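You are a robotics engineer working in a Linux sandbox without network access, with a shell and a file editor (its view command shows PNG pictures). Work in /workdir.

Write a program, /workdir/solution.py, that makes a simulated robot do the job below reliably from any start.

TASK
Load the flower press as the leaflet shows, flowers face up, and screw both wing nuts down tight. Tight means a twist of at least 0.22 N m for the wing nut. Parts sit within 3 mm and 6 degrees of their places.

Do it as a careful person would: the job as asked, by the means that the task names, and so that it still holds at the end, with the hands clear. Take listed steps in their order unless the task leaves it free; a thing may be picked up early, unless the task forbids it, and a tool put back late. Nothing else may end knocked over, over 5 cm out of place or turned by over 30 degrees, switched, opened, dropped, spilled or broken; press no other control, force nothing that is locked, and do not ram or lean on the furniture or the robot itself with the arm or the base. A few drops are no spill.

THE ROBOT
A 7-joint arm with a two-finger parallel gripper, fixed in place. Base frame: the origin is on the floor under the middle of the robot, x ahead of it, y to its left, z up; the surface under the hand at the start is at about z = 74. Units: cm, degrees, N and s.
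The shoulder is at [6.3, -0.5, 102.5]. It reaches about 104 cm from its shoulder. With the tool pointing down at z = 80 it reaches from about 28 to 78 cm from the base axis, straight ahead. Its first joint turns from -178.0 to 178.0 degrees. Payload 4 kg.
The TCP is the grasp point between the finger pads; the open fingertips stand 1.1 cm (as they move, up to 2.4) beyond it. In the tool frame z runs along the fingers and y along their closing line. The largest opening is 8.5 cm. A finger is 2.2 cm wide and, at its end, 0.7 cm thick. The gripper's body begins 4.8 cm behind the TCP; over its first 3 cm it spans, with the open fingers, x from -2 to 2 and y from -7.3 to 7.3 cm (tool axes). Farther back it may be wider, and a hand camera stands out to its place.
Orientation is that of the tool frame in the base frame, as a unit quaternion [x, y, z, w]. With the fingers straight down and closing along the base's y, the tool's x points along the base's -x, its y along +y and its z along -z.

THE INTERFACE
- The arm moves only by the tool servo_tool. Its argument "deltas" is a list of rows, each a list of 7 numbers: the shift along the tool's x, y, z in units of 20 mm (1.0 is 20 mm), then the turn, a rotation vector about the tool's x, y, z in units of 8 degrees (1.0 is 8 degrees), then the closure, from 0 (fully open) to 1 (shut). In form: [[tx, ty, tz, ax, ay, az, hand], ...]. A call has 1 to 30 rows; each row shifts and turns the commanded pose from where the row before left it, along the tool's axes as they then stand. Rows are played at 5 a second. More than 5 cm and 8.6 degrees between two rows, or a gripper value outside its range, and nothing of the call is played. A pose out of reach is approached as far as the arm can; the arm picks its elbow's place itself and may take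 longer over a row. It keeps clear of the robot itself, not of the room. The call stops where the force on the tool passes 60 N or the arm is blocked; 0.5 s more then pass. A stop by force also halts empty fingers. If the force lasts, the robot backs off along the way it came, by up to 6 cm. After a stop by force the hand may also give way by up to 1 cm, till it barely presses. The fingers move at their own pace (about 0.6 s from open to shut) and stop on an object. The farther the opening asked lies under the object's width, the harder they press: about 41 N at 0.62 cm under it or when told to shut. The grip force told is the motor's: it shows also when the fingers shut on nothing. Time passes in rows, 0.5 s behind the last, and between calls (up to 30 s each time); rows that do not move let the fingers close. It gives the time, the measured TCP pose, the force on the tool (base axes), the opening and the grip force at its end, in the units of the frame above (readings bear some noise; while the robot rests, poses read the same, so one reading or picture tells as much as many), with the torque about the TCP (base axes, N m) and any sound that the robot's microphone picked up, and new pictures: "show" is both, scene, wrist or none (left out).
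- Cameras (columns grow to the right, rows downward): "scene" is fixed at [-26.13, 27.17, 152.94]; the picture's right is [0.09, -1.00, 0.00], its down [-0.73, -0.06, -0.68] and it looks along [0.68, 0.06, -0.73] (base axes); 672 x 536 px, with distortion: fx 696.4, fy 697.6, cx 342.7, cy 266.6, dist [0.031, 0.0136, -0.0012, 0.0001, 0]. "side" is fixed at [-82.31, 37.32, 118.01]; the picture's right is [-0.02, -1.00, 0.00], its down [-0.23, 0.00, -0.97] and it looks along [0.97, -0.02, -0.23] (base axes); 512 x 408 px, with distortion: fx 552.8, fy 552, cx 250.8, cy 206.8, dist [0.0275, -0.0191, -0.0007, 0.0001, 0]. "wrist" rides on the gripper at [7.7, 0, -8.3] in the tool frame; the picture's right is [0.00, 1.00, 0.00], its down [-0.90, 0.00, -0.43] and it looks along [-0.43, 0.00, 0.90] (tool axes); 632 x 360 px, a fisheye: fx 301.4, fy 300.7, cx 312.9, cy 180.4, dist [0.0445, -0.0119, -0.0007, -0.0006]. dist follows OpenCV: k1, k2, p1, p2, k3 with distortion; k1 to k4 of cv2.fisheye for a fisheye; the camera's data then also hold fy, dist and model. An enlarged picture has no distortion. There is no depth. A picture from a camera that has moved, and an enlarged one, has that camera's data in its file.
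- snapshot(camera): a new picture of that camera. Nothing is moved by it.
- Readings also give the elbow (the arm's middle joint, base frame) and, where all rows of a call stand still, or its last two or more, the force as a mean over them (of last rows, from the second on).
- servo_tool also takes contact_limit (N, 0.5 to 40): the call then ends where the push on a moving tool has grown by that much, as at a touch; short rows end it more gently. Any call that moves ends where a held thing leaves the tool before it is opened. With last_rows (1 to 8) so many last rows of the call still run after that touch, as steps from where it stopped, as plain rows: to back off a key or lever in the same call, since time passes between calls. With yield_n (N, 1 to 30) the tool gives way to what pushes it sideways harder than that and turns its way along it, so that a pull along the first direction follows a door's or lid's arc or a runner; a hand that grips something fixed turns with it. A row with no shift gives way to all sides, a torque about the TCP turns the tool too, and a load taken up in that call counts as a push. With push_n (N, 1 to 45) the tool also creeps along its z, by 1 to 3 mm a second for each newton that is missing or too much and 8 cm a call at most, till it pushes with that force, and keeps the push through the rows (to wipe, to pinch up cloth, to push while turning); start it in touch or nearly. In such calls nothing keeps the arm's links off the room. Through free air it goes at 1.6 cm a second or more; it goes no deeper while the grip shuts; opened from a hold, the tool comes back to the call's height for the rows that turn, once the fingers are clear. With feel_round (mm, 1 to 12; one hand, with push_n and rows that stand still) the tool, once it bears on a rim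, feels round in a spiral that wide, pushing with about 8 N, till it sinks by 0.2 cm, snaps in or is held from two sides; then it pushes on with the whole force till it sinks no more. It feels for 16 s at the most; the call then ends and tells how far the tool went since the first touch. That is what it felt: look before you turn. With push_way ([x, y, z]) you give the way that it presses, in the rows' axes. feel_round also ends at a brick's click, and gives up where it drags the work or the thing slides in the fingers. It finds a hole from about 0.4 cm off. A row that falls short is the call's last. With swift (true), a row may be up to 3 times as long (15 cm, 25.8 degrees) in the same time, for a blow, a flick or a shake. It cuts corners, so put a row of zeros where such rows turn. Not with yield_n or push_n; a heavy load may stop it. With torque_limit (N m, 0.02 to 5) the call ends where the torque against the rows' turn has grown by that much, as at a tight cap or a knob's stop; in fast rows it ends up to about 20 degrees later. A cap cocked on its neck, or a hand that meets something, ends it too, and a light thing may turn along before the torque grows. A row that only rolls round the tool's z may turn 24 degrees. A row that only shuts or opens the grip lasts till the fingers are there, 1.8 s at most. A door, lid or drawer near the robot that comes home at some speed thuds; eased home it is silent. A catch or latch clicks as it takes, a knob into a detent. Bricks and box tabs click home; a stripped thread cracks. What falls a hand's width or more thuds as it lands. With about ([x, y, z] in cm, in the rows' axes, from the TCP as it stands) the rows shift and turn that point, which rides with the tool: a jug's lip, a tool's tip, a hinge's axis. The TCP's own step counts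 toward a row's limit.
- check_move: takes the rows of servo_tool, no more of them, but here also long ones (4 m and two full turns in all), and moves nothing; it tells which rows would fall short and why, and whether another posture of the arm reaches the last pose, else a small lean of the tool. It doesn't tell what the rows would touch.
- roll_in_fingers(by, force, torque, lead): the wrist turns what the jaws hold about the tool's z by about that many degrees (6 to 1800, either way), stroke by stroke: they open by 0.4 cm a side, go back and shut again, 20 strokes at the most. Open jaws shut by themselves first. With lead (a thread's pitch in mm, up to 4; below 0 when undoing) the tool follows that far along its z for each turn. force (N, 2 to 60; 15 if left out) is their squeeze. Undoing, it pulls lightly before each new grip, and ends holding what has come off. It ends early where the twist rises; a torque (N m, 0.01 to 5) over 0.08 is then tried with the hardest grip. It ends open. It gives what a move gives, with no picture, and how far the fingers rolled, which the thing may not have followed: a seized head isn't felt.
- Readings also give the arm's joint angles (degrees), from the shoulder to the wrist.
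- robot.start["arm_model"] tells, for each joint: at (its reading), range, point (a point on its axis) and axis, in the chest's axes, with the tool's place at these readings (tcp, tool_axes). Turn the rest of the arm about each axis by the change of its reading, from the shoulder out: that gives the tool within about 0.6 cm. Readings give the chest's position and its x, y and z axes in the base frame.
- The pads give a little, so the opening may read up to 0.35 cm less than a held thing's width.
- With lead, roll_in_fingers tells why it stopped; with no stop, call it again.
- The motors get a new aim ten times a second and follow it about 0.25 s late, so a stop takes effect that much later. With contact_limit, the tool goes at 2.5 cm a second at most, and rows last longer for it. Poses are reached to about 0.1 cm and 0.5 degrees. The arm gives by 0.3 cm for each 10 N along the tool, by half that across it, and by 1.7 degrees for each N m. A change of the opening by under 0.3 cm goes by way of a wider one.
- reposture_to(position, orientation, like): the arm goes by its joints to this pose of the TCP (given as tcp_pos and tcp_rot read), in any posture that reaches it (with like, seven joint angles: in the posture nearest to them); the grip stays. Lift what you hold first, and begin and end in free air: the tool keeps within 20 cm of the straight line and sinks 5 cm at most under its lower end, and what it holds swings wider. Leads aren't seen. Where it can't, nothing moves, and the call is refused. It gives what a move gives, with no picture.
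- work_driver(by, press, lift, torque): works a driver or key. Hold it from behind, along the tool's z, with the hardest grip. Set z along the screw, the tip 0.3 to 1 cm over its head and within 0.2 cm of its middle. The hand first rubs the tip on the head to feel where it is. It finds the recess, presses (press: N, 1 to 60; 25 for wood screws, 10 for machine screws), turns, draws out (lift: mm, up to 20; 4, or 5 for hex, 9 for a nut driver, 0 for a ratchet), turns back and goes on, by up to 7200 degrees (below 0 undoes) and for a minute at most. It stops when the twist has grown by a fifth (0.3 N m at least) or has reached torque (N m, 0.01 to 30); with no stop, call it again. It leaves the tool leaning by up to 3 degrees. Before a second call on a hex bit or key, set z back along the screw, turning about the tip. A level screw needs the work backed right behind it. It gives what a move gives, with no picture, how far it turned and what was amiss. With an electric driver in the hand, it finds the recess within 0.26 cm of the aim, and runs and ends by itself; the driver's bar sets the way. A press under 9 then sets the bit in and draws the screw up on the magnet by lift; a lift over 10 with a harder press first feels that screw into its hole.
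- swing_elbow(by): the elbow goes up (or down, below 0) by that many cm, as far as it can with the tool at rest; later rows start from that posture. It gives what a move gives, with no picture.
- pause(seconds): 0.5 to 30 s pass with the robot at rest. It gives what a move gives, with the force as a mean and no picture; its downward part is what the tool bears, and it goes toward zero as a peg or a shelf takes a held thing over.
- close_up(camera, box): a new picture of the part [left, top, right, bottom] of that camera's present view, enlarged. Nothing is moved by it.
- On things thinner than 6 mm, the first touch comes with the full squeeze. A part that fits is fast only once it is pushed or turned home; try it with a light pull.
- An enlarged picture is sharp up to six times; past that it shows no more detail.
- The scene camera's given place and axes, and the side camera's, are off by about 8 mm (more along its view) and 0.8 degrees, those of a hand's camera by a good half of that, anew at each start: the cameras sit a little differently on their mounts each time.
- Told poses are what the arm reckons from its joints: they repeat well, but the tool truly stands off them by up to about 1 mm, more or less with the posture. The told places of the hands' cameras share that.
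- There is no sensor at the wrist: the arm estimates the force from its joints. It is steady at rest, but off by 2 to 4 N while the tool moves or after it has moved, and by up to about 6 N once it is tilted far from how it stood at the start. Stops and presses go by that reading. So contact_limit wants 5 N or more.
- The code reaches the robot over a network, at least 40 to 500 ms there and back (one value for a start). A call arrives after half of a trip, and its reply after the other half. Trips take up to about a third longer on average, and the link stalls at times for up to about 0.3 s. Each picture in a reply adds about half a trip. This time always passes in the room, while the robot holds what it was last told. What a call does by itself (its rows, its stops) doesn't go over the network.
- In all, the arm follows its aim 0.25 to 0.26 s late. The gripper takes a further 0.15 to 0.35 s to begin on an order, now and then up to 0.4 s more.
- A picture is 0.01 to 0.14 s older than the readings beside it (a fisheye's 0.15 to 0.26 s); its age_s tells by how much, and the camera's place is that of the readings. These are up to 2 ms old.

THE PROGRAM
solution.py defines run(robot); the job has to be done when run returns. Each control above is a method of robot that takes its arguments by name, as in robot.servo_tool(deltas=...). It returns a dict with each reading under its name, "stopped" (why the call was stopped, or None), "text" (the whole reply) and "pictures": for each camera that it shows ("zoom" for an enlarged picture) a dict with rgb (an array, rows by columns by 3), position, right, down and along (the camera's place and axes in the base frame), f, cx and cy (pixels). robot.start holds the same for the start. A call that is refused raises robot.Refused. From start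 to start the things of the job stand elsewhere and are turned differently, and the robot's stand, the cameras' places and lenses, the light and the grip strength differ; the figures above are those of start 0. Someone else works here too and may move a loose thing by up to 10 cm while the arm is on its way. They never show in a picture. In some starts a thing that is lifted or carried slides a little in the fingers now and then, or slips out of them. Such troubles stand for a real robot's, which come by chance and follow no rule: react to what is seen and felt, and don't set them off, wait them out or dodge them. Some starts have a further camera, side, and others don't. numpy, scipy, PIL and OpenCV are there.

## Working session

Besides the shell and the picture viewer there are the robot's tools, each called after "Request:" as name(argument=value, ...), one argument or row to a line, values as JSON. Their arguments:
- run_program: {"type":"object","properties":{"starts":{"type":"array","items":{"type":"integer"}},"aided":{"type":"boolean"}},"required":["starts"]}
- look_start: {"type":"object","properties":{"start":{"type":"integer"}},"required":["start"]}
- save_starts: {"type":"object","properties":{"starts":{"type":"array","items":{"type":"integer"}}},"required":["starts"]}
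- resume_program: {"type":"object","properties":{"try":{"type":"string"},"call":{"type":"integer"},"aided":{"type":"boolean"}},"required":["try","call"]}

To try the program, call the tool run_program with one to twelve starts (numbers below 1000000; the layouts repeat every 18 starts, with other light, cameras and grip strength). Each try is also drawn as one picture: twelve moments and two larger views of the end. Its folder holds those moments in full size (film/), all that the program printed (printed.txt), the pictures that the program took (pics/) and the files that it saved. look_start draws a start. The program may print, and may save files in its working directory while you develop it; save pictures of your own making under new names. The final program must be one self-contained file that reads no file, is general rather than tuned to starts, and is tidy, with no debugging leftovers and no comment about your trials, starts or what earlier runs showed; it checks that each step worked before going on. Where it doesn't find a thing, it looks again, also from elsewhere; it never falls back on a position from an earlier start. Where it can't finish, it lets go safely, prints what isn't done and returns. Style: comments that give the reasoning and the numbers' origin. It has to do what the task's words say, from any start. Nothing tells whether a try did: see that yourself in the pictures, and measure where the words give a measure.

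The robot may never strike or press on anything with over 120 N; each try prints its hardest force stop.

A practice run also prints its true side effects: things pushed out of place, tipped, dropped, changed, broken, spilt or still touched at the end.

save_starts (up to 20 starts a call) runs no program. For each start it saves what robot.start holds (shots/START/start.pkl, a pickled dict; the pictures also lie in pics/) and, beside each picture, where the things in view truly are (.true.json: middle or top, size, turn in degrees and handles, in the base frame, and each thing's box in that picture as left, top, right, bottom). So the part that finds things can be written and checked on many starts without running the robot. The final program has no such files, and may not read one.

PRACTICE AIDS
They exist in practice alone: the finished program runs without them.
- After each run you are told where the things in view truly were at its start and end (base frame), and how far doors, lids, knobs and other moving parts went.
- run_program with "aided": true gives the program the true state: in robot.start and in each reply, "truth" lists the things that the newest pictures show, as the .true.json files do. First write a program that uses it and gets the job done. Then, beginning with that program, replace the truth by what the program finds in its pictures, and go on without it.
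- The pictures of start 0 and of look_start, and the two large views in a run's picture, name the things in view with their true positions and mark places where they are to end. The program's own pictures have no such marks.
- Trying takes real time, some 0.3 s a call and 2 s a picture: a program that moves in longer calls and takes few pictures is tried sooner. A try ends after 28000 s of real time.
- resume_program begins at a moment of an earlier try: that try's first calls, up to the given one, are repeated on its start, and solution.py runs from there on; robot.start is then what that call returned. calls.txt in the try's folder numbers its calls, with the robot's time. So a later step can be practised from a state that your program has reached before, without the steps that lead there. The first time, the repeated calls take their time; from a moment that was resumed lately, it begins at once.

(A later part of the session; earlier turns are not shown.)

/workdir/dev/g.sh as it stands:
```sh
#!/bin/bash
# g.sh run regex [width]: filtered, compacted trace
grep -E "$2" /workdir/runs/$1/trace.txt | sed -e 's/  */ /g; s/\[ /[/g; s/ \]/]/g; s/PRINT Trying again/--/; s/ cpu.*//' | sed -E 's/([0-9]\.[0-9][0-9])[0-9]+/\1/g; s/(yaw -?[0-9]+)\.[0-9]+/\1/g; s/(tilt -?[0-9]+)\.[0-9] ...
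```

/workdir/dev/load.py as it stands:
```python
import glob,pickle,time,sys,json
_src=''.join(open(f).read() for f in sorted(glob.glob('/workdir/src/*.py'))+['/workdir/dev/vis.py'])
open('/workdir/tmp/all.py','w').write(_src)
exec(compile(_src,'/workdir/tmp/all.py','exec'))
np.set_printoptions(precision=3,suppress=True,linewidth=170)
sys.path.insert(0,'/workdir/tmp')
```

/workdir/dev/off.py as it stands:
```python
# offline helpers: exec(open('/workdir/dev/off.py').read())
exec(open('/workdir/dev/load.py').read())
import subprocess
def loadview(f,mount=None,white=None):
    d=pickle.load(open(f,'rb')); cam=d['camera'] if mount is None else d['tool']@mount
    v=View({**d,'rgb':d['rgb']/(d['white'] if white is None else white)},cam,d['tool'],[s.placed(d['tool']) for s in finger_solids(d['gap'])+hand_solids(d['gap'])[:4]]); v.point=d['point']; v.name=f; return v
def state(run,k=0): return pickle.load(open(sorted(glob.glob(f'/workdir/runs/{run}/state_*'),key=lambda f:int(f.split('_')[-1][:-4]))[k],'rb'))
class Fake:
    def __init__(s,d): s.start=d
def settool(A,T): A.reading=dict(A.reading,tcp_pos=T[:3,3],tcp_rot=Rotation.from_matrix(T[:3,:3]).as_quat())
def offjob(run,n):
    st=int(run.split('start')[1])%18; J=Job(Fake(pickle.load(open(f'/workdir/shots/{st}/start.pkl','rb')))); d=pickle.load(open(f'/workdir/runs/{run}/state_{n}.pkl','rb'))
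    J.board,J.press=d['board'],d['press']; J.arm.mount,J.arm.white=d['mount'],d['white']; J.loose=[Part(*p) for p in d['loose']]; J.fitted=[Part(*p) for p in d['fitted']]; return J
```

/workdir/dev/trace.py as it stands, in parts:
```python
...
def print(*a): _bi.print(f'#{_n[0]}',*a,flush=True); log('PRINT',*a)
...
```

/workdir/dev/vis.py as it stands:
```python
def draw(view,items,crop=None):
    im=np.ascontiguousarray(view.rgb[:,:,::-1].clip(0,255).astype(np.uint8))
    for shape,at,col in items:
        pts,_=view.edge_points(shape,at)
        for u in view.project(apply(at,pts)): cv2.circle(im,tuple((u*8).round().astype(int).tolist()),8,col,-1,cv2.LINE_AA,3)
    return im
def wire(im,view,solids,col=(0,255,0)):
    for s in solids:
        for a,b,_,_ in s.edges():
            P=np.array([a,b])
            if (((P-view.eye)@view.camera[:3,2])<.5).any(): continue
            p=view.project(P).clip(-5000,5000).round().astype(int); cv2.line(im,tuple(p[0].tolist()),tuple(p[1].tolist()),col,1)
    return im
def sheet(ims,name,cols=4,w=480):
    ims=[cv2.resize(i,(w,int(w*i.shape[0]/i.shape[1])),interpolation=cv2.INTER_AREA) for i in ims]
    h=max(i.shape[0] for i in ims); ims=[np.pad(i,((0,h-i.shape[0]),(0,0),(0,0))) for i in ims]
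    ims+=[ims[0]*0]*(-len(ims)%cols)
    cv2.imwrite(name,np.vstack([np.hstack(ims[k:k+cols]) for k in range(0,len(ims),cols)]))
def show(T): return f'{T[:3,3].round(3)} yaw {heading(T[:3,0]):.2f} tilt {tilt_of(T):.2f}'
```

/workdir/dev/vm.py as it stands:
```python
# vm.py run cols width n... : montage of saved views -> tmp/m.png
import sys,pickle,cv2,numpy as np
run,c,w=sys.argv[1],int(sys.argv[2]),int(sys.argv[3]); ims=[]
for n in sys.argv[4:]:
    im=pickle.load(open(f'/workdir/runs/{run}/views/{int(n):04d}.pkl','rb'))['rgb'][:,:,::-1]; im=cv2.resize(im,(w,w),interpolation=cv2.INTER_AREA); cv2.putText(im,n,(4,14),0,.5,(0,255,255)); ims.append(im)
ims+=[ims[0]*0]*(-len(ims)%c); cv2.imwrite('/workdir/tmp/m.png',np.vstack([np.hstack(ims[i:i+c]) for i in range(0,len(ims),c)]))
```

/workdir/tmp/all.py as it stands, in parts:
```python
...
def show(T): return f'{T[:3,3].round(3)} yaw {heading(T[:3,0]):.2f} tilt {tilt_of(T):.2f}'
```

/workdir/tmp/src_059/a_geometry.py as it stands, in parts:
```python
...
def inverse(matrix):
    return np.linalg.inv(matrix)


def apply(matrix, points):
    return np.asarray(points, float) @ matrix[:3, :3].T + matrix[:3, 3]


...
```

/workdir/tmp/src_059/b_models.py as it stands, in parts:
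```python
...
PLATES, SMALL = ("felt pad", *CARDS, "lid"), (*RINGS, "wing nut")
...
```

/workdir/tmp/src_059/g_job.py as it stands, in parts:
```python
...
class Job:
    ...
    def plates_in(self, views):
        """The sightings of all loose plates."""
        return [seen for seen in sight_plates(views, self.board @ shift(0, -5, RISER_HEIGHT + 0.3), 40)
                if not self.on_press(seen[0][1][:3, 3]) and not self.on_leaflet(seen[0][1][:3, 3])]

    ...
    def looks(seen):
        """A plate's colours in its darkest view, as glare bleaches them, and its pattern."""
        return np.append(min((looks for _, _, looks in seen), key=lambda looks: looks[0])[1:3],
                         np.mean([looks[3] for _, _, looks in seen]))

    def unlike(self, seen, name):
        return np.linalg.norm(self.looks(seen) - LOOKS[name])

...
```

Request:
run_program(
  starts=[2,6,12,15,16],
  aided=true,
)

```text
start 2: the program ran to its end; ended at 1806 s after 935 calls; force stops 0; side effects: none; picture: runs/059_start2/film.png
truly, at the start (base frame, cm): felt pad middle [21.4, 49.6, 76.2], turned -45.0 degrees; yellow flower card middle [58.8, 23.5, 76.1], turned -45.0 degrees; felt pad middle [27.0, 55.3, 76.2], turned -45.0 degrees; blue flower card middle [53.2, 17.8, 76.1], turned -45.0 degrees; felt pad middle [32.7, 61.0, 76.2], turned -45.0 degrees; pink flower card middle [64.5, 29.1, 76.1], turned -45.0 degrees; felt pad middle [38.3, 66.6, 76.2], turned -45.0 degrees; press lid middle [70.1, 34.8, 76.5], turned -45.0 degrees; rubber buffer middle [29.1, 39.4, 75.6], turned -154.0 degrees; washer middle [41.2, 41.6, 76.2], turned 135.0 degrees; rubber buffer middle [58.8, 37.8, 75.6], turned 142.0 degrees; washer middle [45.1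, 37.6, 76.2], turned 135.0 degrees; wing nut middle [35.1, 43.0, 76.1], turned -60.0 degrees; wing nut middle [47.0, 57.7, 76.1], turned 132.0 degrees
truly, at the end (base frame, cm): felt pad middle [49.9, 46.4, 78.8], turned -45.0 degrees; yellow flower card middle [49.8, 46.4, 77.1], turned -45.0 degrees; felt pad middle [49.8, 46.4, 78.1], turned -45.0 degrees; blue flower card middle [49.8, 46.4, 77.8], turned -46.0 degrees; felt pad middle [49.8, 46.4, 76.8], turned -45.0 degrees; pink flower card middle [49.8, 46.4, 78.5], turned -45.0 degrees; felt pad middle [49.8, 46.4, 77.5], turned -44.0 degrees; press lid middle [49.8, 46.4, 79.5], turned -45.0 degrees; rubber buffer middle [54.1, 42.2, 80.4], turned 57.0 degrees; washer middle [44.2, 38.5, 76.1], turned 30.0 degrees; rubber buffer middle [45.7, 50.6, 80.4], turned 124.0 degrees; washer middle [45.6, 50.5, 80.9], turned 120.0 degrees; wing nut middle [35.1, 43.0, 76.1], turned -60.0 degrees; wing nut middle [47.0, 57.7, 76.1], turned 132.0 degrees; press base middle [49.8, 46.4, 78.5], turned -45.0 degrees; press board middle [53.4, 49.9, 75.1], turned -45.0 degrees
#228 Trying again: the buffer has slipped from the fingers.
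#292 Trying again: the buffer has slipped from the fingers.
#365 Trying again: the washer has slipped from the fingers.
#433 Trying again: the washer has slipped from the fingers.
#494 Trying again: a washer is not in sight.
#555 Trying again: there is no room to take the washer.
#632 Trying again: a washer is not in sight.
#688 Trying again: the washer is no longer where it was.
#759 Trying again: no washer is in sight.
#838 Trying again: no washer is in sight.
#907 Trying again: there is no room to take the washer.
#934 STOPPED the washer is no longer where it was 11
#935 end cpu 332

start 6: the program ran to its end; ended at 1985 s after 1058 calls; force stops 0; side effects: none; picture: runs/059_start6/film.png
truly, at the start (base frame, cm): felt pad middle [24.9, 32.0, 76.2], turned -45.0 degrees; yellow flower card middle [62.4, 5.8, 76.1], turned -45.0 degrees; felt pad middle [30.5, 37.6, 76.2], turned -45.0 degrees; blue flower card middle [56.7, 0.1, 76.1], turned -45.0 degrees; felt pad middle [36.2, 43.3, 76.2], turned -45.0 degrees; pink flower card middle [68.0, 11.5, 76.1], turned -45.0 degrees; felt pad middle [41.9, 48.9, 76.2], turned -45.0 degrees; press lid middle [73.7, 17.1, 76.5], turned -45.0 degrees; rubber buffer middle [54.6, 12.7, 75.6], turned 134.0 degrees; washer middle [44.7, 23.9, 76.2], turned 135.0 degrees; rubber buffer middle [45.5, 15.5, 75.6], turned -54.0 degrees; washer middle [48.6, 19.9, 76.2], turned 135.0 degrees; wing nut middle [42.8, 31.2, 76.1], turned 18.0 degrees; wing nut middle [45.5, 10.5, 76.1], turned -46.0 degrees; press base middle [53.4, 28.6, 78.5], turned -45.0 degrees; press board middle [56.9, 32.2, 75.1], turned -45.0 degrees
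truly, at the end (base frame, cm): felt pad middle [53.4, 28.8, 78.9], turned -45.0 degrees; yellow flower card middle [53.4, 28.8, 77.1], turned -45.0 degrees; felt pad middle [53.5, 28.7, 78.2], turned -45.0 degrees; blue flower card middle [53.4, 28.7, 77.8], turned -45.0 degrees; felt pad middle [53.4, 28.7, 76.8], turned -45.0 degrees; pink flower card middle [53.4, 28.8, 78.5], turned -45.0 degrees; felt pad middle [53.4, 28.7, 77.5], turned -45.0 degrees; press lid middle [53.5, 28.7, 79.6], turned -45.0 degrees; rubber buffer middle [57.5, 24.5, 80.5], turned 134.0 degrees; washer middle [49.3, 32.9, 81.0], turned 163.0 degrees; rubber buffer middle [49.3, 32.9, 80.5], turned -62.0 degrees; washer middle [57.6, 24.4, 81.0], turned 18.0 degrees; wing nut middle [60.3, 23.5, 75.9], turned 47.0 degrees; wing nut middle [49.2, 32.9, 82.0], turned 40.0 degrees; press base middle [53.4, 28.7, 78.5], turned -45.0 degrees; press board middle [56.9, 32.2, 75.1], turned -45.0 degrees
#158 Trying again: the pink card has slipped from the fingers.
#256 Trying again: the buffer has slipped from the fingers.
#318 Trying again: the buffer has slipped from the fingers.
#389 Trying again: the washer has slipped from the fingers.
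#461 Trying again: the washer has slipped from the fingers.
#505 Trying again: the washer lay badly and was pushed, so it has to be found anew.
#537 Trying again: the washer has slipped from the fingers.
#604 Trying again: the wing nut has slipped from the fingers.
#738 Trying again: the wing nut lay badly and was pushed, so it has to be found anew.
#776 Trying again: the wing nut lay badly and was pushed, so it has to be found anew.
#825 Trying again: no wing nut where one seemed to be.
#874 Trying again: there is no room to take the wing nut.
#904 Trying again: there is no room to take the wing nut.
#934 Trying again: there is no room to take the wing nut.
#964 Trying again: there is no room to take the wing nut.
#993 Trying again: there is no room to take the wing nut.
#1057 STOPPED no wing nut is in sight 13
#1058 end cpu 297

start 12: the program ran to its end; ended at 2344 s after 1090 calls; force stops 0; side effects: none; picture: runs/059_start12/film.png
truly, at the start (base frame, cm): felt pad middle [14.3, 42.6, 76.2], turned -45.0 degrees; yellow flower card middle [51.8, 16.4, 76.1], turned -45.0 degrees; felt pad middle [19.9, 48.2, 76.2], turned -45.0 degrees; blue flower card middle [46.1, 10.7, 76.1], turned -45.0 degrees; felt pad middle [25.6, 53.9, 76.2], turned -45.0 degrees; pink flower card middle [57.4, 22.1, 76.1], turned -45.0 degrees; felt pad middle [31.3, 59.5, 76.2], turned -45.0 degrees; press lid middle [63.1, 27.7, 76.5], turned -45.0 degrees; rubber buffer middle [33.0, 69.1, 75.6], turned 77.0 degrees; washer middle [34.1, 34.5, 76.2], turned 135.0 degrees; rubber buffer middle [70.2, 32.5, 75.6], turned -132.0 degrees; washer middle [38.0, 30.5, 76.2], turned 135.0 degrees; wing nut middle [49.7, 41.4, 76.1], turned 173.0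 degrees; wing nut middle [28.9, 23.4, 76.1], turned -15.0 degrees; press base middle [42.8, 39.2, 78.5], turned -45.0 degrees; press board middle [46.3, 42.8, 75.1], turned -45.0 degrees
truly, at the end (base frame, cm): felt pad middle [42.7, 39.2, 78.9], turned -45.0 degrees; yellow flower card middle [42.7, 39.3, 77.1], turned -45.0 degrees; felt pad middle [42.8, 39.3, 78.2], turned -45.0 degrees; blue flower card middle [42.7, 39.2, 77.8], turned -45.0 degrees; felt pad middle [42.8, 39.3, 76.8], turned -45.0 degrees; pink flower card middle [42.8, 39.2, 78.5], turned -45.0 degrees; felt pad middle [42.7, 39.2, 77.5], turned -45.0 degrees; press lid middle [42.7, 39.2, 79.6], turned -45.0 degrees; rubber buffer middle [46.9, 35.1, 80.5], turned -100.0 degrees; washer middle [46.9, 35.1, 81.0], turned 121.0 degrees; rubber buffer middle [38.6, 43.4, 80.5], turned -143.0 degrees; washer middle [38.6, 43.4, 81.0], turned 143.0 degrees; wing nut middle [38.5, 43.4, 82.0], turned 37.0 degrees; wing nut middle [46.9, 35.1, 82.0], turned 134.0 degrees; press base middle [42.7, 39.2, 78.5], turned -45.0 degrees; press board middle [46.3, 42.8, 75.1], turned -45.0 degrees
#251 Trying again: the buffer has slipped from the fingers.
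#313 Trying again: there is no room to take the buffer.
#342 Trying again: there is no room to take the buffer.
#371 Trying again: there is no room to take the buffer.
#425 Trying again: the buffer has slipped from the fingers.
#492 Trying again: the washer has slipped from the fingers.
#558 Trying again: the washer has slipped from the fingers.
#598 Trying again: the washer has slipped from the fingers.
#639 Trying again: the washer has slipped from the fingers.
#703 Trying again: the wing nut has slipped from the fingers.
#772 Trying again: no free place for the wing nut.
#918 Trying again: the wing nut has slipped from the fingers.
#966 Trying again: the wing nut lay badly and was pushed, so it has to be found anew.
#1089 end cpu 263

start 15: the program ran to its end; ended at 1231 s after 578 calls; force stops 0; side effects: none; picture: runs/059_start15/film.png
truly, at the start (base frame, cm): felt pad middle [17.8, 39.0, 76.2], turned -45.0 degrees; yellow flower card middle [55.3, 12.9, 76.1], turned -45.0 degrees; felt pad middle [23.5, 44.7, 76.2], turned -45.0 degrees; blue flower card middle [49.6, 7.2, 76.1], turned -45.0 degrees; felt pad middle [29.1, 50.3, 76.2], turned -45.0 degrees; pink flower card middle [61.0, 18.5, 76.1], turned -45.0 degrees; felt pad middle [34.8, 56.0, 76.2], turned -45.0 degrees; press lid middle [66.6, 24.2, 76.5], turned -45.0 degrees; rubber buffer middle [57.7, 36.9, 75.6], turned -85.0 degrees; washer middle [37.6, 31.0, 76.2], turned 135.0 degrees; rubber buffer middle [43.6, 49.2, 75.6], turned -168.0 degrees; washer middle [41.6, 27.0, 76.2], turned 135.0 degrees; wing nut middle [27.7, 25.9, 76.1], turned 144.0 degrees; wing nut middle [32.2, 28.0, 76.1], turned 78.0 degrees; press base middle [46.3, 35.7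, 78.5], turned -45.0 degrees; press board middle [49.9, 39.2, 75.1], turned -45.0 degrees
truly, at the end (base frame, cm): felt pad middle [17.8, 39.0, 76.2], turned -45.0 degrees; yellow flower card middle [46.3, 35.7, 77.1], turned -46.0 degrees; felt pad middle [23.5, 44.7, 76.2], turned -45.0 degrees; blue flower card middle [46.2, 35.7, 77.8], turned -45.0 degrees; felt pad middle [46.2, 35.8, 76.8], turned -46.0 degrees; pink flower card middle [60.9, 18.5, 76.1], turned -45.0 degrees; felt pad middle [46.3, 35.7, 77.5], turned -46.0 degrees; press lid middle [46.2, 35.7, 78.5], turned -45.0 degrees; rubber buffer middle [57.7, 36.9, 75.6], turned -85.0 degrees; washer middle [37.6, 31.0, 76.2], turned 135.0 degrees; rubber buffer middle [43.6, 49.2, 75.6], turned -168.0 degrees; washer middle [41.6, 27.0, 76.2], turned 135.0 degrees; wing nut middle [27.7, 25.9, 76.1], turned 144.0 degrees; wing nut middle [32.2, 28.0, 76.1], turned 78.0 degrees; press base middle [46.3, 35.7, 78.5], turned -45.0 degrees; press board middle [49.8, 39.2, 75.1], turned -45.0 degrees
#147 Trying again: the felt pad does not lie on its seat.
#185 Trying again: the felt pad does not lie on its seat.
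#223 Trying again: the felt pad does not lie on its seat.
#300 Trying again: the felt pad does not lie on its seat.
#340 Trying again: the felt pad does not lie on its seat.
#377 Trying again: the felt pad does not lie on its seat.
#463 Trying again: the felt pad does not lie on its seat.
#512 Trying again: the felt pad does not lie on its seat.
#577 STOPPED the felt pad does not lie on its seat 4
#578 end cpu 321

start 16: the program ran to its end; ended at 1891 s after 812 calls; force stops 0; side effects: none; picture: runs/059_start16/film.png
truly, at the start (base frame, cm): felt pad middle [21.4, 35.5, 76.2], turned -45.0 degrees; yellow flower card middle [58.8, 9.3, 76.1], turned -45.0 degrees; felt pad middle [27.0, 41.2, 76.2], turned -45.0 degrees; blue flower card middle [53.2, 3.7, 76.1], turned -45.0 degrees; felt pad middle [32.7, 46.8, 76.2], turned -45.0 degrees; pink flower card middle [64.5, 15.0, 76.1], turned -45.0 degrees; felt pad middle [38.3, 52.5, 76.2], turned -45.0 degrees; press lid middle [70.1, 20.6, 76.5], turned -45.0 degrees; rubber buffer middle [62.9, 31.6, 75.6], turned -62.0 degrees; washer middle [41.2, 27.4, 76.2], turned 135.0 degrees; rubber buffer middle [41.3, 33.2, 75.6], turned 0.0 degrees; washer middle [45.1, 23.5, 76.2], turned 135.0 degrees; wing nut middle [50.6, 15.1, 76.1], turned 35.0 degrees; wing nut middle [59.4, 23.6, 76.1], turned 54.0 degrees; green t-shirt middle [26.1, 81.3, 77.5], its own corners (two of the hem, then the upper outer ends) [[20.0, 76.0, 74.2], [24.2, 82.8, 74.2], [34.3, 75.5, 74.1], [16.7, 82.2, 74.3]], the middle of its top edge [36.3, 84.2, 74.2], 18% lying open; press base middle [49.9, 32.2, 78.5], turned -45.0 degrees
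truly, at the end (base frame, cm): felt pad middle [49.8, 32.2, 78.9], turned -45.0 degrees; yellow flower card middle [49.9, 32.2, 77.1], turned -45.0 degrees; felt pad middle [49.9, 32.2, 78.2], turned -45.0 degrees; blue flower card middle [49.8, 32.1, 77.8], turned -45.0 degrees; felt pad middle [49.8, 32.1, 76.8], turned -45.0 degrees; pink flower card middle [49.8, 32.2, 78.5], turned -45.0 degrees; felt pad middle [49.8, 32.1, 77.5], turned -45.0 degrees; press lid middle [49.8, 32.2, 79.6], turned -45.0 degrees; rubber buffer middle [54.1, 28.0, 80.5], turned -77.0 degrees; washer middle [45.7, 36.3, 81.0], turned -166.0 degrees; rubber buffer middle [45.6, 36.3, 80.5], turned -9.0 degrees; washer middle [54.1, 28.0, 81.0], turned 169.0 degrees; wing nut middle [45.7, 36.3, 82.0], turned 125.0 degrees; wing nut middle [54.0, 28.0, 82.0], turned -153.0 degrees; press base middle [49.8, 32.1, 78.5], turned -45.0 degrees; press board middle [53.4, 35.7, 75.1], turned -45.0 degrees
#224 Trying again: the buffer has slipped from the fingers.
#291 Trying again: the buffer has slipped from the fingers.
#367 Trying again: the washer has slipped from the fingers.
#430 Trying again: the washer has slipped from the fingers.
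#492 Trying again: the wing nut has slipped from the fingers.
#638 Trying again: the wing nut lay badly and was pushed, so it has to be found anew.
#683 Trying again: the wing nut has slipped from the fingers.
#812 end cpu 194
```

```bash
cd /workdir; dev/g.sh 059_start15 '^(MOUNT|FOUND|GRASP|PUSH|PRINT|LOOKS|FIT.*check_seated|>> (lay_down|turn_over|shove|note_plates))' 150 | head -48; cat > tmp/t7.py <<'E'
exec(open('/workdir/dev/off.py').read())
run=sys.argv[1]
ns=sorted(int(f.split('_')[-1][:-4]) for f in glob.glob(f'/workdir/runs/{run}/state_*')); J=offjob(run,ns[0])
views=[loadview(f,J.arm.mount,J.arm.white) for f in sorted(glob.glob(f'/workdir/runs/{run}/views/*'))[:7]]
print(J.arm.white)
for p in J.loose:
    if p.name in PLATES: print(p.name,show(inverse(J.board)@p.at))
for seen in J.plates_in(views):
    print(apply(inverse(J.board),seen[0][1][:3,3]).round(1),len(seen),J.looks(seen).round(3),[round(J.unlike(seen,n),2) for n in PLATES],[l.round(2).tolist() for _,_,l in seen])
E
python3 tmp/t7.py 059_start15; python3 dev/vm.py 059_start15 3 500 $(ls runs/059_start15/views | head -6 | sed 's/.pkl//; s/^0*//')
```

```text
MOUNT [4, 4, 4, 4, 4, 2, 3, 2] [7.95 0.08 -8.3] [0.25 0.38 0.05] 0.12
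>> note_plates
GRASP felt pad w 5.00 open 6.10 tool [-22.45 -1.80 2.49] yaw -179 tilt 180 roll -70 in hand [0. 0. 1.69] yaw 180 tilt 180 next 0.0
FIT 58 check_seated other share 0.73 at [-0.03 0.11 -0.00] yaw -0 tilt 0 moved [0.00 0.09 0.] [0. 0. -0.3]
FIT 59 check_seated felt pad share 0.89 at [-0.00 0.08 1.27] yaw -0 tilt 0 moved [-0.00 -0.03 -0.12] [-0. -0.1 -0.2]
LOOKS [5.17 0.01 0.04 0.]
GRASP yellow card w 5.00 open 6.10 tool [22.43 -9.72 2.49] yaw -179 tilt 177 roll -120 in hand [-0. -0. 1.69] yaw -180 tilt 180 next 0.0
FIT 64 check_seated other share 0.69 at [-0.07 0.10 -0.00] yaw -0 tilt 0 moved [-0.03 0.01 0.] [0. 0. 0.]
FIT 65 check_seated yellow card share 0.91 at [-0.00 0.10 1.73] yaw -0 tilt 0 moved [0.05 -0.05 -0.06] [0.1 0.1 -0.4]
LOOKS [5.30 0.03 0.61 0.1]
GRASP felt pad w 5.00 open 6.10 tool [-22.45 6.17 2.46] yaw -179 tilt 180 roll -72 in hand [0. 0. 1.69] yaw 180 tilt 180 next 0.0
FIT 70 check_seated other share 0.69 at [-0.08 0.11 -0.00] yaw -0 tilt 0 moved [0.00 0.01 0.] [0. 0. -0.]
FIT 71 check_seated felt pad share 0.91 at [0.01 0.12 1.96] yaw -0 tilt 0 moved [0.07 -0.06 -0.10] [-0.1 -0.2 -0.4]
LOOKS [5.12 0.01 0.04 0.]
GRASP blue card w 5.00 open 6.10 tool [22.46 -17.78 2.48] yaw -179 tilt 180 roll -126 in hand [0. 0. 1.69] yaw -180 tilt 180 next 0.0
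FIT 76 check_seated other share 0.66 at [-0.13 0.10 -0.00] yaw -0 tilt 0 moved [-0.04 0.02 0.] [0. 0. -0.2]
FIT 77 check_seated blue card share 0.89 at [-0.01 0.04 2.41] yaw 0 tilt 0 moved [0.03 -0.13 -0.05] [0.1 0.3 0.3]
LOOKS [5.37 -0.15 -0.09 0.1]
GRASP felt pad w 5.00 open 6.10 tool [22.45 6.17 3.03] yaw 179 tilt 180 roll -113 in hand [0. 0. 1.69] yaw 180 tilt 180 next 0.0
FIT 82 check_seated other share 0.71 at [-0.10 0.10 -0.00] yaw -0 tilt 0 moved [0.01 -0.02 0.] [0. 0. -0.1]
FIT 83 check_seated felt pad share 0.90 at [-0.07 0.09 3.24] yaw -0 tilt 0 moved [0.01 -0.02 0.50] [0.1 0.1 0.]
LOOKS [5.41 0.06 0.24 0.1]
--: the felt pad does not lie on its seat.
FIT 84 check_seated other share 0.59 at [-0.07 0.05 -0.00] yaw -0 tilt 0 moved [-0.01 -0.05 0.] [0. 0. 0.1]
FIT 85 check_seated felt pad share 0.37 at [-0.01 0.07 2.68] yaw -0 tilt 0 moved [0.06 -0.02 -0.05] [0.2 0.1 -0.]
LOOKS [5.38 0.10 0.24 0.1]
LOOKS [5.48 -0.02 0.18 0.1]
FOUND buffer [7.3 8.8 0.3] tilt 0 [155, 167]
FOUND buffer [-11.4 7.5 0.3] tilt 0 [155, 167]
FOUND washer [-2.7 -9.5 1.] tilt 0 [155, 167]
FOUND washer [2.9 -9.5 0.9] tilt 0 [155, 167]
FOUND wing nut [-6.1 -20.1 0.8] tilt 0 [155, 167]
FOUND wing nut [-4.4 -15.4 0.9] tilt 0 [155, 167]
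FOUND felt pad [-0.1 0.1 3.5] 293] yaw -0 tilt 2 [155, 167]
GRASP felt pad w 5.00 open 6.10 tool [-0.13 -0.00 4.98] yaw -0 tilt 177 roll 87 in hand [0. -0. 1.69] yaw -0 tilt 180 next 0.0
FIT 90 check_seated other share 0.65 at [-0.12 0.02 -0.00] yaw -0 tilt 0 moved [-0.04 0.01 0.] [0. 0. 0.2]
FIT 91 check_seated felt pad share 0.94 at [-0.16 0.03 3.21] yaw -0 tilt 0 moved [-0.02 0.03 0.47] [0. -0. -0.2]
LOOKS [5.33 0.12 0.26 0.1]
--: the felt pad does not lie on its seat.
FIT 92 check_seated other share 0.81 at [-0.07 0.04 -0.00] yaw -0 tilt 0 moved [0.04 -0.02 0.] [0. 0. 0.]
FIT 93 check_seated felt pad share 0.89 at [-0.00 0.05 3.24] yaw -0 tilt 0 moved [0.05 -0.03 0.50] [-0. 0. -0.2]
LOOKS [5.09 0.15 0.35 0.1]
LOOKS [5.53 -0.02 0.04 0.1]
FOUND buffer [7.3 8.8 0.3] tilt 0 [193, 205]
FOUND buffer [-11.4 7.5 0.3] tilt 0 [193, 205]
FOUND washer [-2.7 -9.5 1.] tilt 0 [193, 205]
FOUND washer [2.9 -9.5 0.9] tilt 0 [193, 205]
FOUND wing nut [-6.1 -20.1 0.8] tilt 0 [193, 205]
[1.023 1.    0.965]
pink card [22.457 -1.808  0.824] yaw 0.02 tilt 0.00
felt pad [-22.453  -9.793   0.802] yaw 0.02 tilt 0.00
blue card [ 22.467 -17.784   0.786] yaw 0.03 tilt 0.00
yellow card [22.445 -9.791  0.802] yaw 0.06 tilt 2.11
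lid [-22.455 -17.767   0.162] yaw -0.05 tilt 0.00
felt pad [22.451  6.178  1.342] yaw -0.01 tilt 0.00
felt pad [-22.454  -1.806   0.798] yaw 0.02 tilt 0.00
felt pad [-22.458   6.171   0.765] yaw 0.07 tilt 0.00
[22.2 -1.8  1.4] 4 [ 0.017 -0.008  0.076] [np.float64(0.08), np.float64(0.46), np.float64(0.24), np.float64(0.16), np.float64(0.18)] [[5.56, -0.02, -0.03, 0.06], [5.53, 0.02, -0.01, 0.07], [5.56, -0.02, -0.03, 0.07], [5.56, -0.02, -0.03, 0.09]]
[-22.7 -10.    0.9] 4 [0.007 0.032 0.   ] [np.float64(0.03), np.float64(0.43), np.float64(0.28), np.float64(0.2), np.float64(0.16)] [[5.56, -0.02, -0.03, 0.0], [5.56, -0.02, -0.01, 0.0], [5.31, 0.01, 0.03, 0.0], [5.2, 0.01, 0.03, 0.0]]
[ 22.4 -17.7   1.1] 4 [-0.182 -0.077  0.077] [np.float64(0.21), np.float64(0.58), np.float64(0.05), np.float64(0.36), np.float64(0.35)] [[5.54, -0.09, -0.04, 0.01], [5.16, -0.18, -0.08, 0.1], [5.41, -0.16, -0.09, 0.1], [5.44, -0.15, -0.09, 0.1]]
[22.4 -9.8  1.2] 4 [0.104 0.608 0.1  ] [np.float64(0.63), np.float64(0.16), np.float64(0.79), np.float64(0.64), np.float64(0.45)] [[5.48, -0.02, 0.22, 0.1], [5.19, 0.1, 0.61, 0.1], [5.41, -0.02, 0.41, 0.1], [5.33, 0.03, 0.58, 0.1]]
[-22.6 -18.    0.9] 3 [0.01  0.044 0.   ] [np.float64(0.04), np.float64(0.42), np.float64(0.28), np.float64(0.2), np.float64(0.14)] [[5.55, -0.02, 0.0, 0.0], [5.16, 0.02, 0.05, 0.0], [5.13, 0.01, 0.04, 0.0]]
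[22.5  6.1  1.7] 2 [-0.023 -0.031  0.025] [np.float64(0.05), np.float64(0.5), np.float64(0.21), np.float64(0.21), np.float64(0.22)] [[5.56, -0.02, -0.03, 0.04], [5.56, -0.02, -0.03, 0.01]]
[-22.4  -1.8   1.1] 3 [-0.006  0.01   0.   ] [np.float64(0.01), np.float64(0.46), np.float64(0.25), np.float64(0.21), np.float64(0.18)] [[5.56, -0.02, -0.03, 0.0], [5.56, -0.02, -0.03, 0.0], [5.54, -0.01, 0.01, 0.0]]
[-22.4   6.1   1.1] 2 [-0.023 -0.032  0.   ] [np.float64(0.04), np.float64(0.5), np.float64(0.22), np.float64(0.22), np.float64(0.22)] [[5.56, -0.02, -0.03, 0.0], [5.56, -0.02, -0.03, 0.0]]
[-24.4 -24.5  -0.6] 1 [0.066 0.246 0.1  ] [np.float64(0.27), np.float64(0.2), np.float64(0.45), np.float64(0.3), np.float64(0.1)] [[5.15, 0.07, 0.25, 0.1]]
```

View /workdir/tmp/m.png

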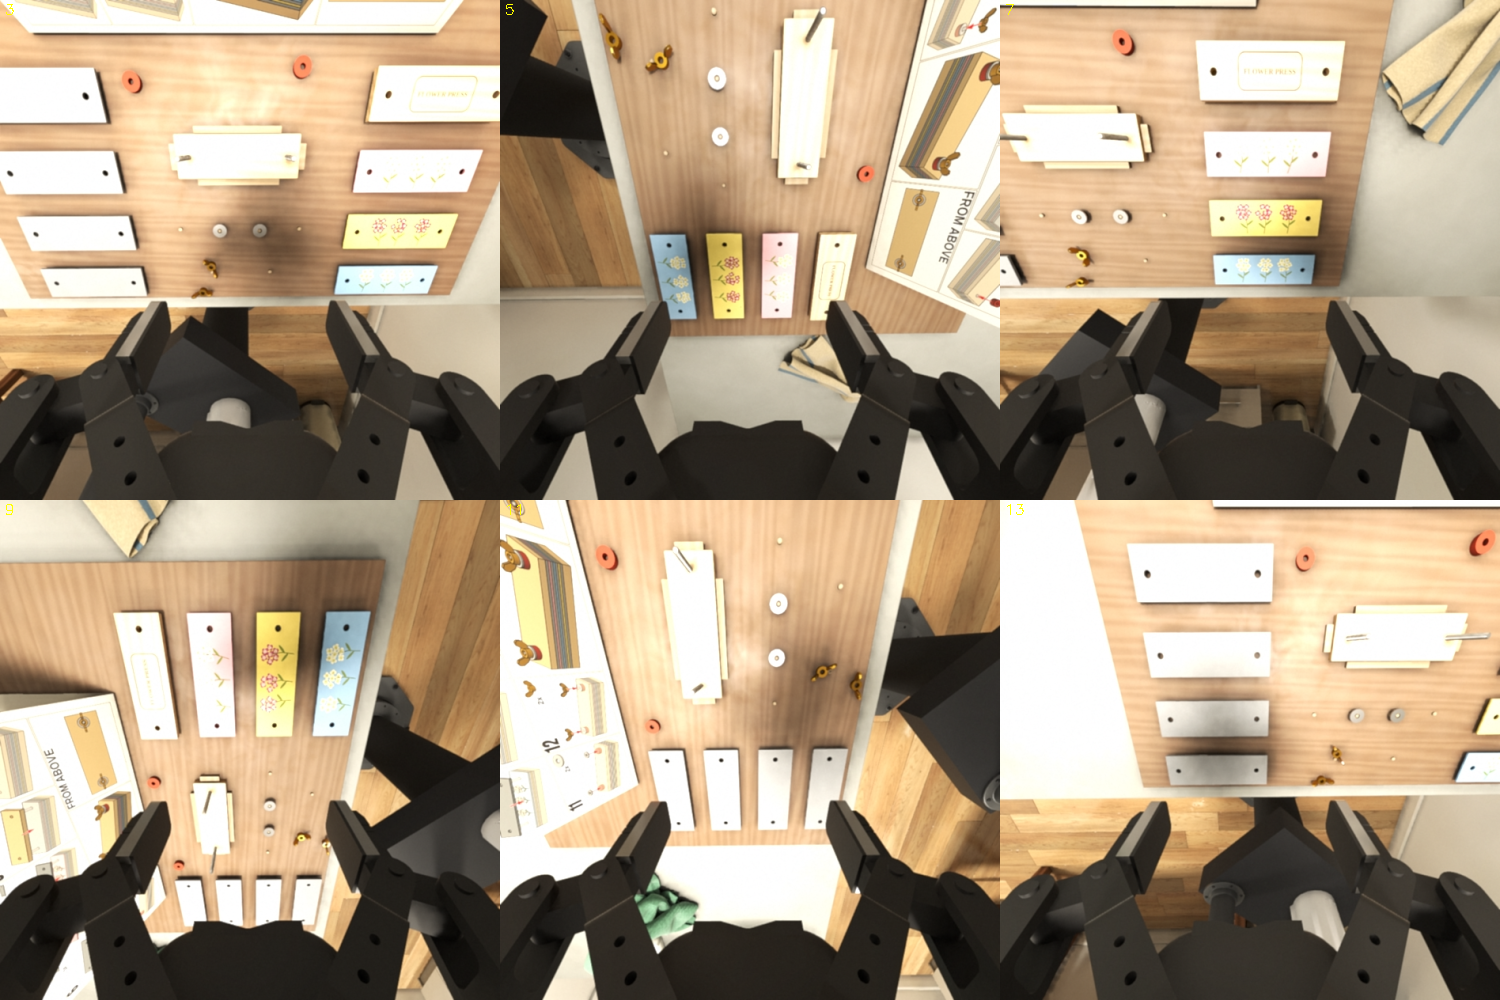

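```bash
cd /workdir && wc -l src/*.py && cat tmp/t7.py && cat dev/build.sh dev/exp.sh dev/off.py
```

```text
[ctx5] exp 023 (resume 022_start8 call 418): with push_n>=10 the hand does not ride up on a flat washer; lift NOT confirmed (rows only unloaded the arm)
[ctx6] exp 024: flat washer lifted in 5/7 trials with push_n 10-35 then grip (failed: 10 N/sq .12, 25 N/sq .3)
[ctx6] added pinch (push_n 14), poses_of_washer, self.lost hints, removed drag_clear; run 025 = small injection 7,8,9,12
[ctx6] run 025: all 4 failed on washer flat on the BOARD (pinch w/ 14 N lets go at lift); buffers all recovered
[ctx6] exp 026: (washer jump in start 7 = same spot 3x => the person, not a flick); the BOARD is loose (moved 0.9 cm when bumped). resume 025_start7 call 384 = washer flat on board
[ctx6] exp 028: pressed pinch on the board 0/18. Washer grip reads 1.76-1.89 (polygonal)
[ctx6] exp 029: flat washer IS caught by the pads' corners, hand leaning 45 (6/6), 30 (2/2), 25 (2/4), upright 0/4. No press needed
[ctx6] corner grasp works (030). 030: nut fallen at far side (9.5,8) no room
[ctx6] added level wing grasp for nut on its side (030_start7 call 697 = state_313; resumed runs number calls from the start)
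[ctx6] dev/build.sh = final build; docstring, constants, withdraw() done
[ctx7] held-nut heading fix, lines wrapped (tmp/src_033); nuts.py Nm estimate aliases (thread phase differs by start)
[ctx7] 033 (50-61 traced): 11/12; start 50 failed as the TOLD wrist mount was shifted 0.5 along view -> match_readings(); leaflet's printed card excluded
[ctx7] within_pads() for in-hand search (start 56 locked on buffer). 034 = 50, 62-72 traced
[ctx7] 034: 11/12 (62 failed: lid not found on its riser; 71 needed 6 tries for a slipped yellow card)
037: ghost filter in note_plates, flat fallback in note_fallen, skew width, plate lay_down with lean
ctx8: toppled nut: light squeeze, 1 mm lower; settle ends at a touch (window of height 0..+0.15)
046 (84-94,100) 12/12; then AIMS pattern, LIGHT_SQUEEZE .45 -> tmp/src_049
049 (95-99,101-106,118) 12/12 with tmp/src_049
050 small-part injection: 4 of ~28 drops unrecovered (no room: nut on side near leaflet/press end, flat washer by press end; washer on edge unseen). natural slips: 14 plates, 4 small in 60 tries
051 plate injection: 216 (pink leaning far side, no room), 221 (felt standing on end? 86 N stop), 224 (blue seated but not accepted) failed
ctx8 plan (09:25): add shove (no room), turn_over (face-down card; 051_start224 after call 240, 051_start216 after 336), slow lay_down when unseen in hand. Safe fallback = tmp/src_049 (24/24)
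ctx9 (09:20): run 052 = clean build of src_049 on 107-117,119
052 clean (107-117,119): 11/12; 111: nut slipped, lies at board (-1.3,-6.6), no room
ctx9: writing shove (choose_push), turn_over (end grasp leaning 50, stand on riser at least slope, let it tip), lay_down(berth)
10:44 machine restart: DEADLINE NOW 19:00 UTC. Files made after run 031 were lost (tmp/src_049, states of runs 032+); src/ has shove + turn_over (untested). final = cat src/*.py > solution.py
053: turn_over 12/12 (dev/e1.py scenario). next: card heading from the flowers, then test shove
ctx10 (11:10): read_face (plain back + stems heading) in; inject2.py = drops beside the press
ctx10: shove fixed + works (056); 057 = plate injection + flagged lid
ctx10 12:52: lay_down(seen) keeps high (70 N stop + board drag were carry() going low), let_go when slipped, push steep plates (058 ok); 059 = small injection beside press
   190 src/a_geometry.py
    99 src/b_models.py
   150 src/c_vision.py
   373 src/d_finding.py
   203 src/e_arm.py
   238 src/f_planning.py
   654 src/g_job.py
   213 src/h_nuts.py
  2120 total
exec(open('/workdir/dev/off.py').read())
run=sys.argv[1]
ns=sorted(int(f.split('_')[-1][:-4]) for f in glob.glob(f'/workdir/runs/{run}/state_*')); J=offjob(run,ns[0])
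views=[loadview(f,J.arm.mount,J.arm.white) for f in sorted(glob.glob(f'/workdir/runs/{run}/views/*'))[:7]]
print(J.arm.white)
for p in J.loose:
    if p.name in PLATES: print(p.name,show(inverse(J.board)@p.at))
for seen in J.plates_in(views):
    print(apply(inverse(J.board),seen[0][1][:3,3]).round(1),len(seen),J.looks(seen).round(3),[round(J.unlike(seen,n),2) for n in PLATES],[l.round(2).tolist() for _,_,l in seen])
#!/bin/bash
# the final program: the sources alone
cd /workdir; cat src/*.py > solution.py; python3 -m py_compile solution.py; wc -l solution.py
#!/bin/bash
# experiment: all sources + tracing + the given script
cd /workdir; cat src/*.py dev/vis.py dev/trace.py $1 > solution.py; python3 -m py_compile solution.py
# offline helpers: exec(open('/workdir/dev/off.py').read())
exec(open('/workdir/dev/load.py').read())
import subprocess
def loadview(f,mount=None,white=None):
    d=pickle.load(open(f,'rb')); cam=d['camera'] if mount is None else d['tool']@mount
    v=View({**d,'rgb':d['rgb']/(d['white'] if white is None else white)},cam,d['tool'],[s.placed(d['tool']) for s in finger_solids(d['gap'])+hand_solids(d['gap'])[:4]]); v.point=d['point']; v.name=f; return v
def state(run,k=0): return pickle.load(open(sorted(glob.glob(f'/workdir/runs/{run}/state_*'),key=lambda f:int(f.split('_')[-1][:-4]))[k],'rb'))
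class Fake:
    def __init__(s,d): s.start=d
def settool(A,T): A.reading=dict(A.reading,tcp_pos=T[:3,3],tcp_rot=Rotation.from_matrix(T[:3,:3]).as_quat())
def offjob(run,n):
    st=int(run.split('start')[1])%18; J=Job(Fake(pickle.load(open(f'/workdir/shots/{st}/start.pkl','rb')))); d=pickle.load(open(f'/workdir/runs/{run}/state_{n}.pkl','rb'))
    J.board,J.press=d['board'],d['press']; J.arm.mount,J.arm.white=d['mount'],d['white']; J.loose=[Part(*p) for p in d['loose']]; J.fitted=[Part(*p) for p in d['fitted']]; return J
```

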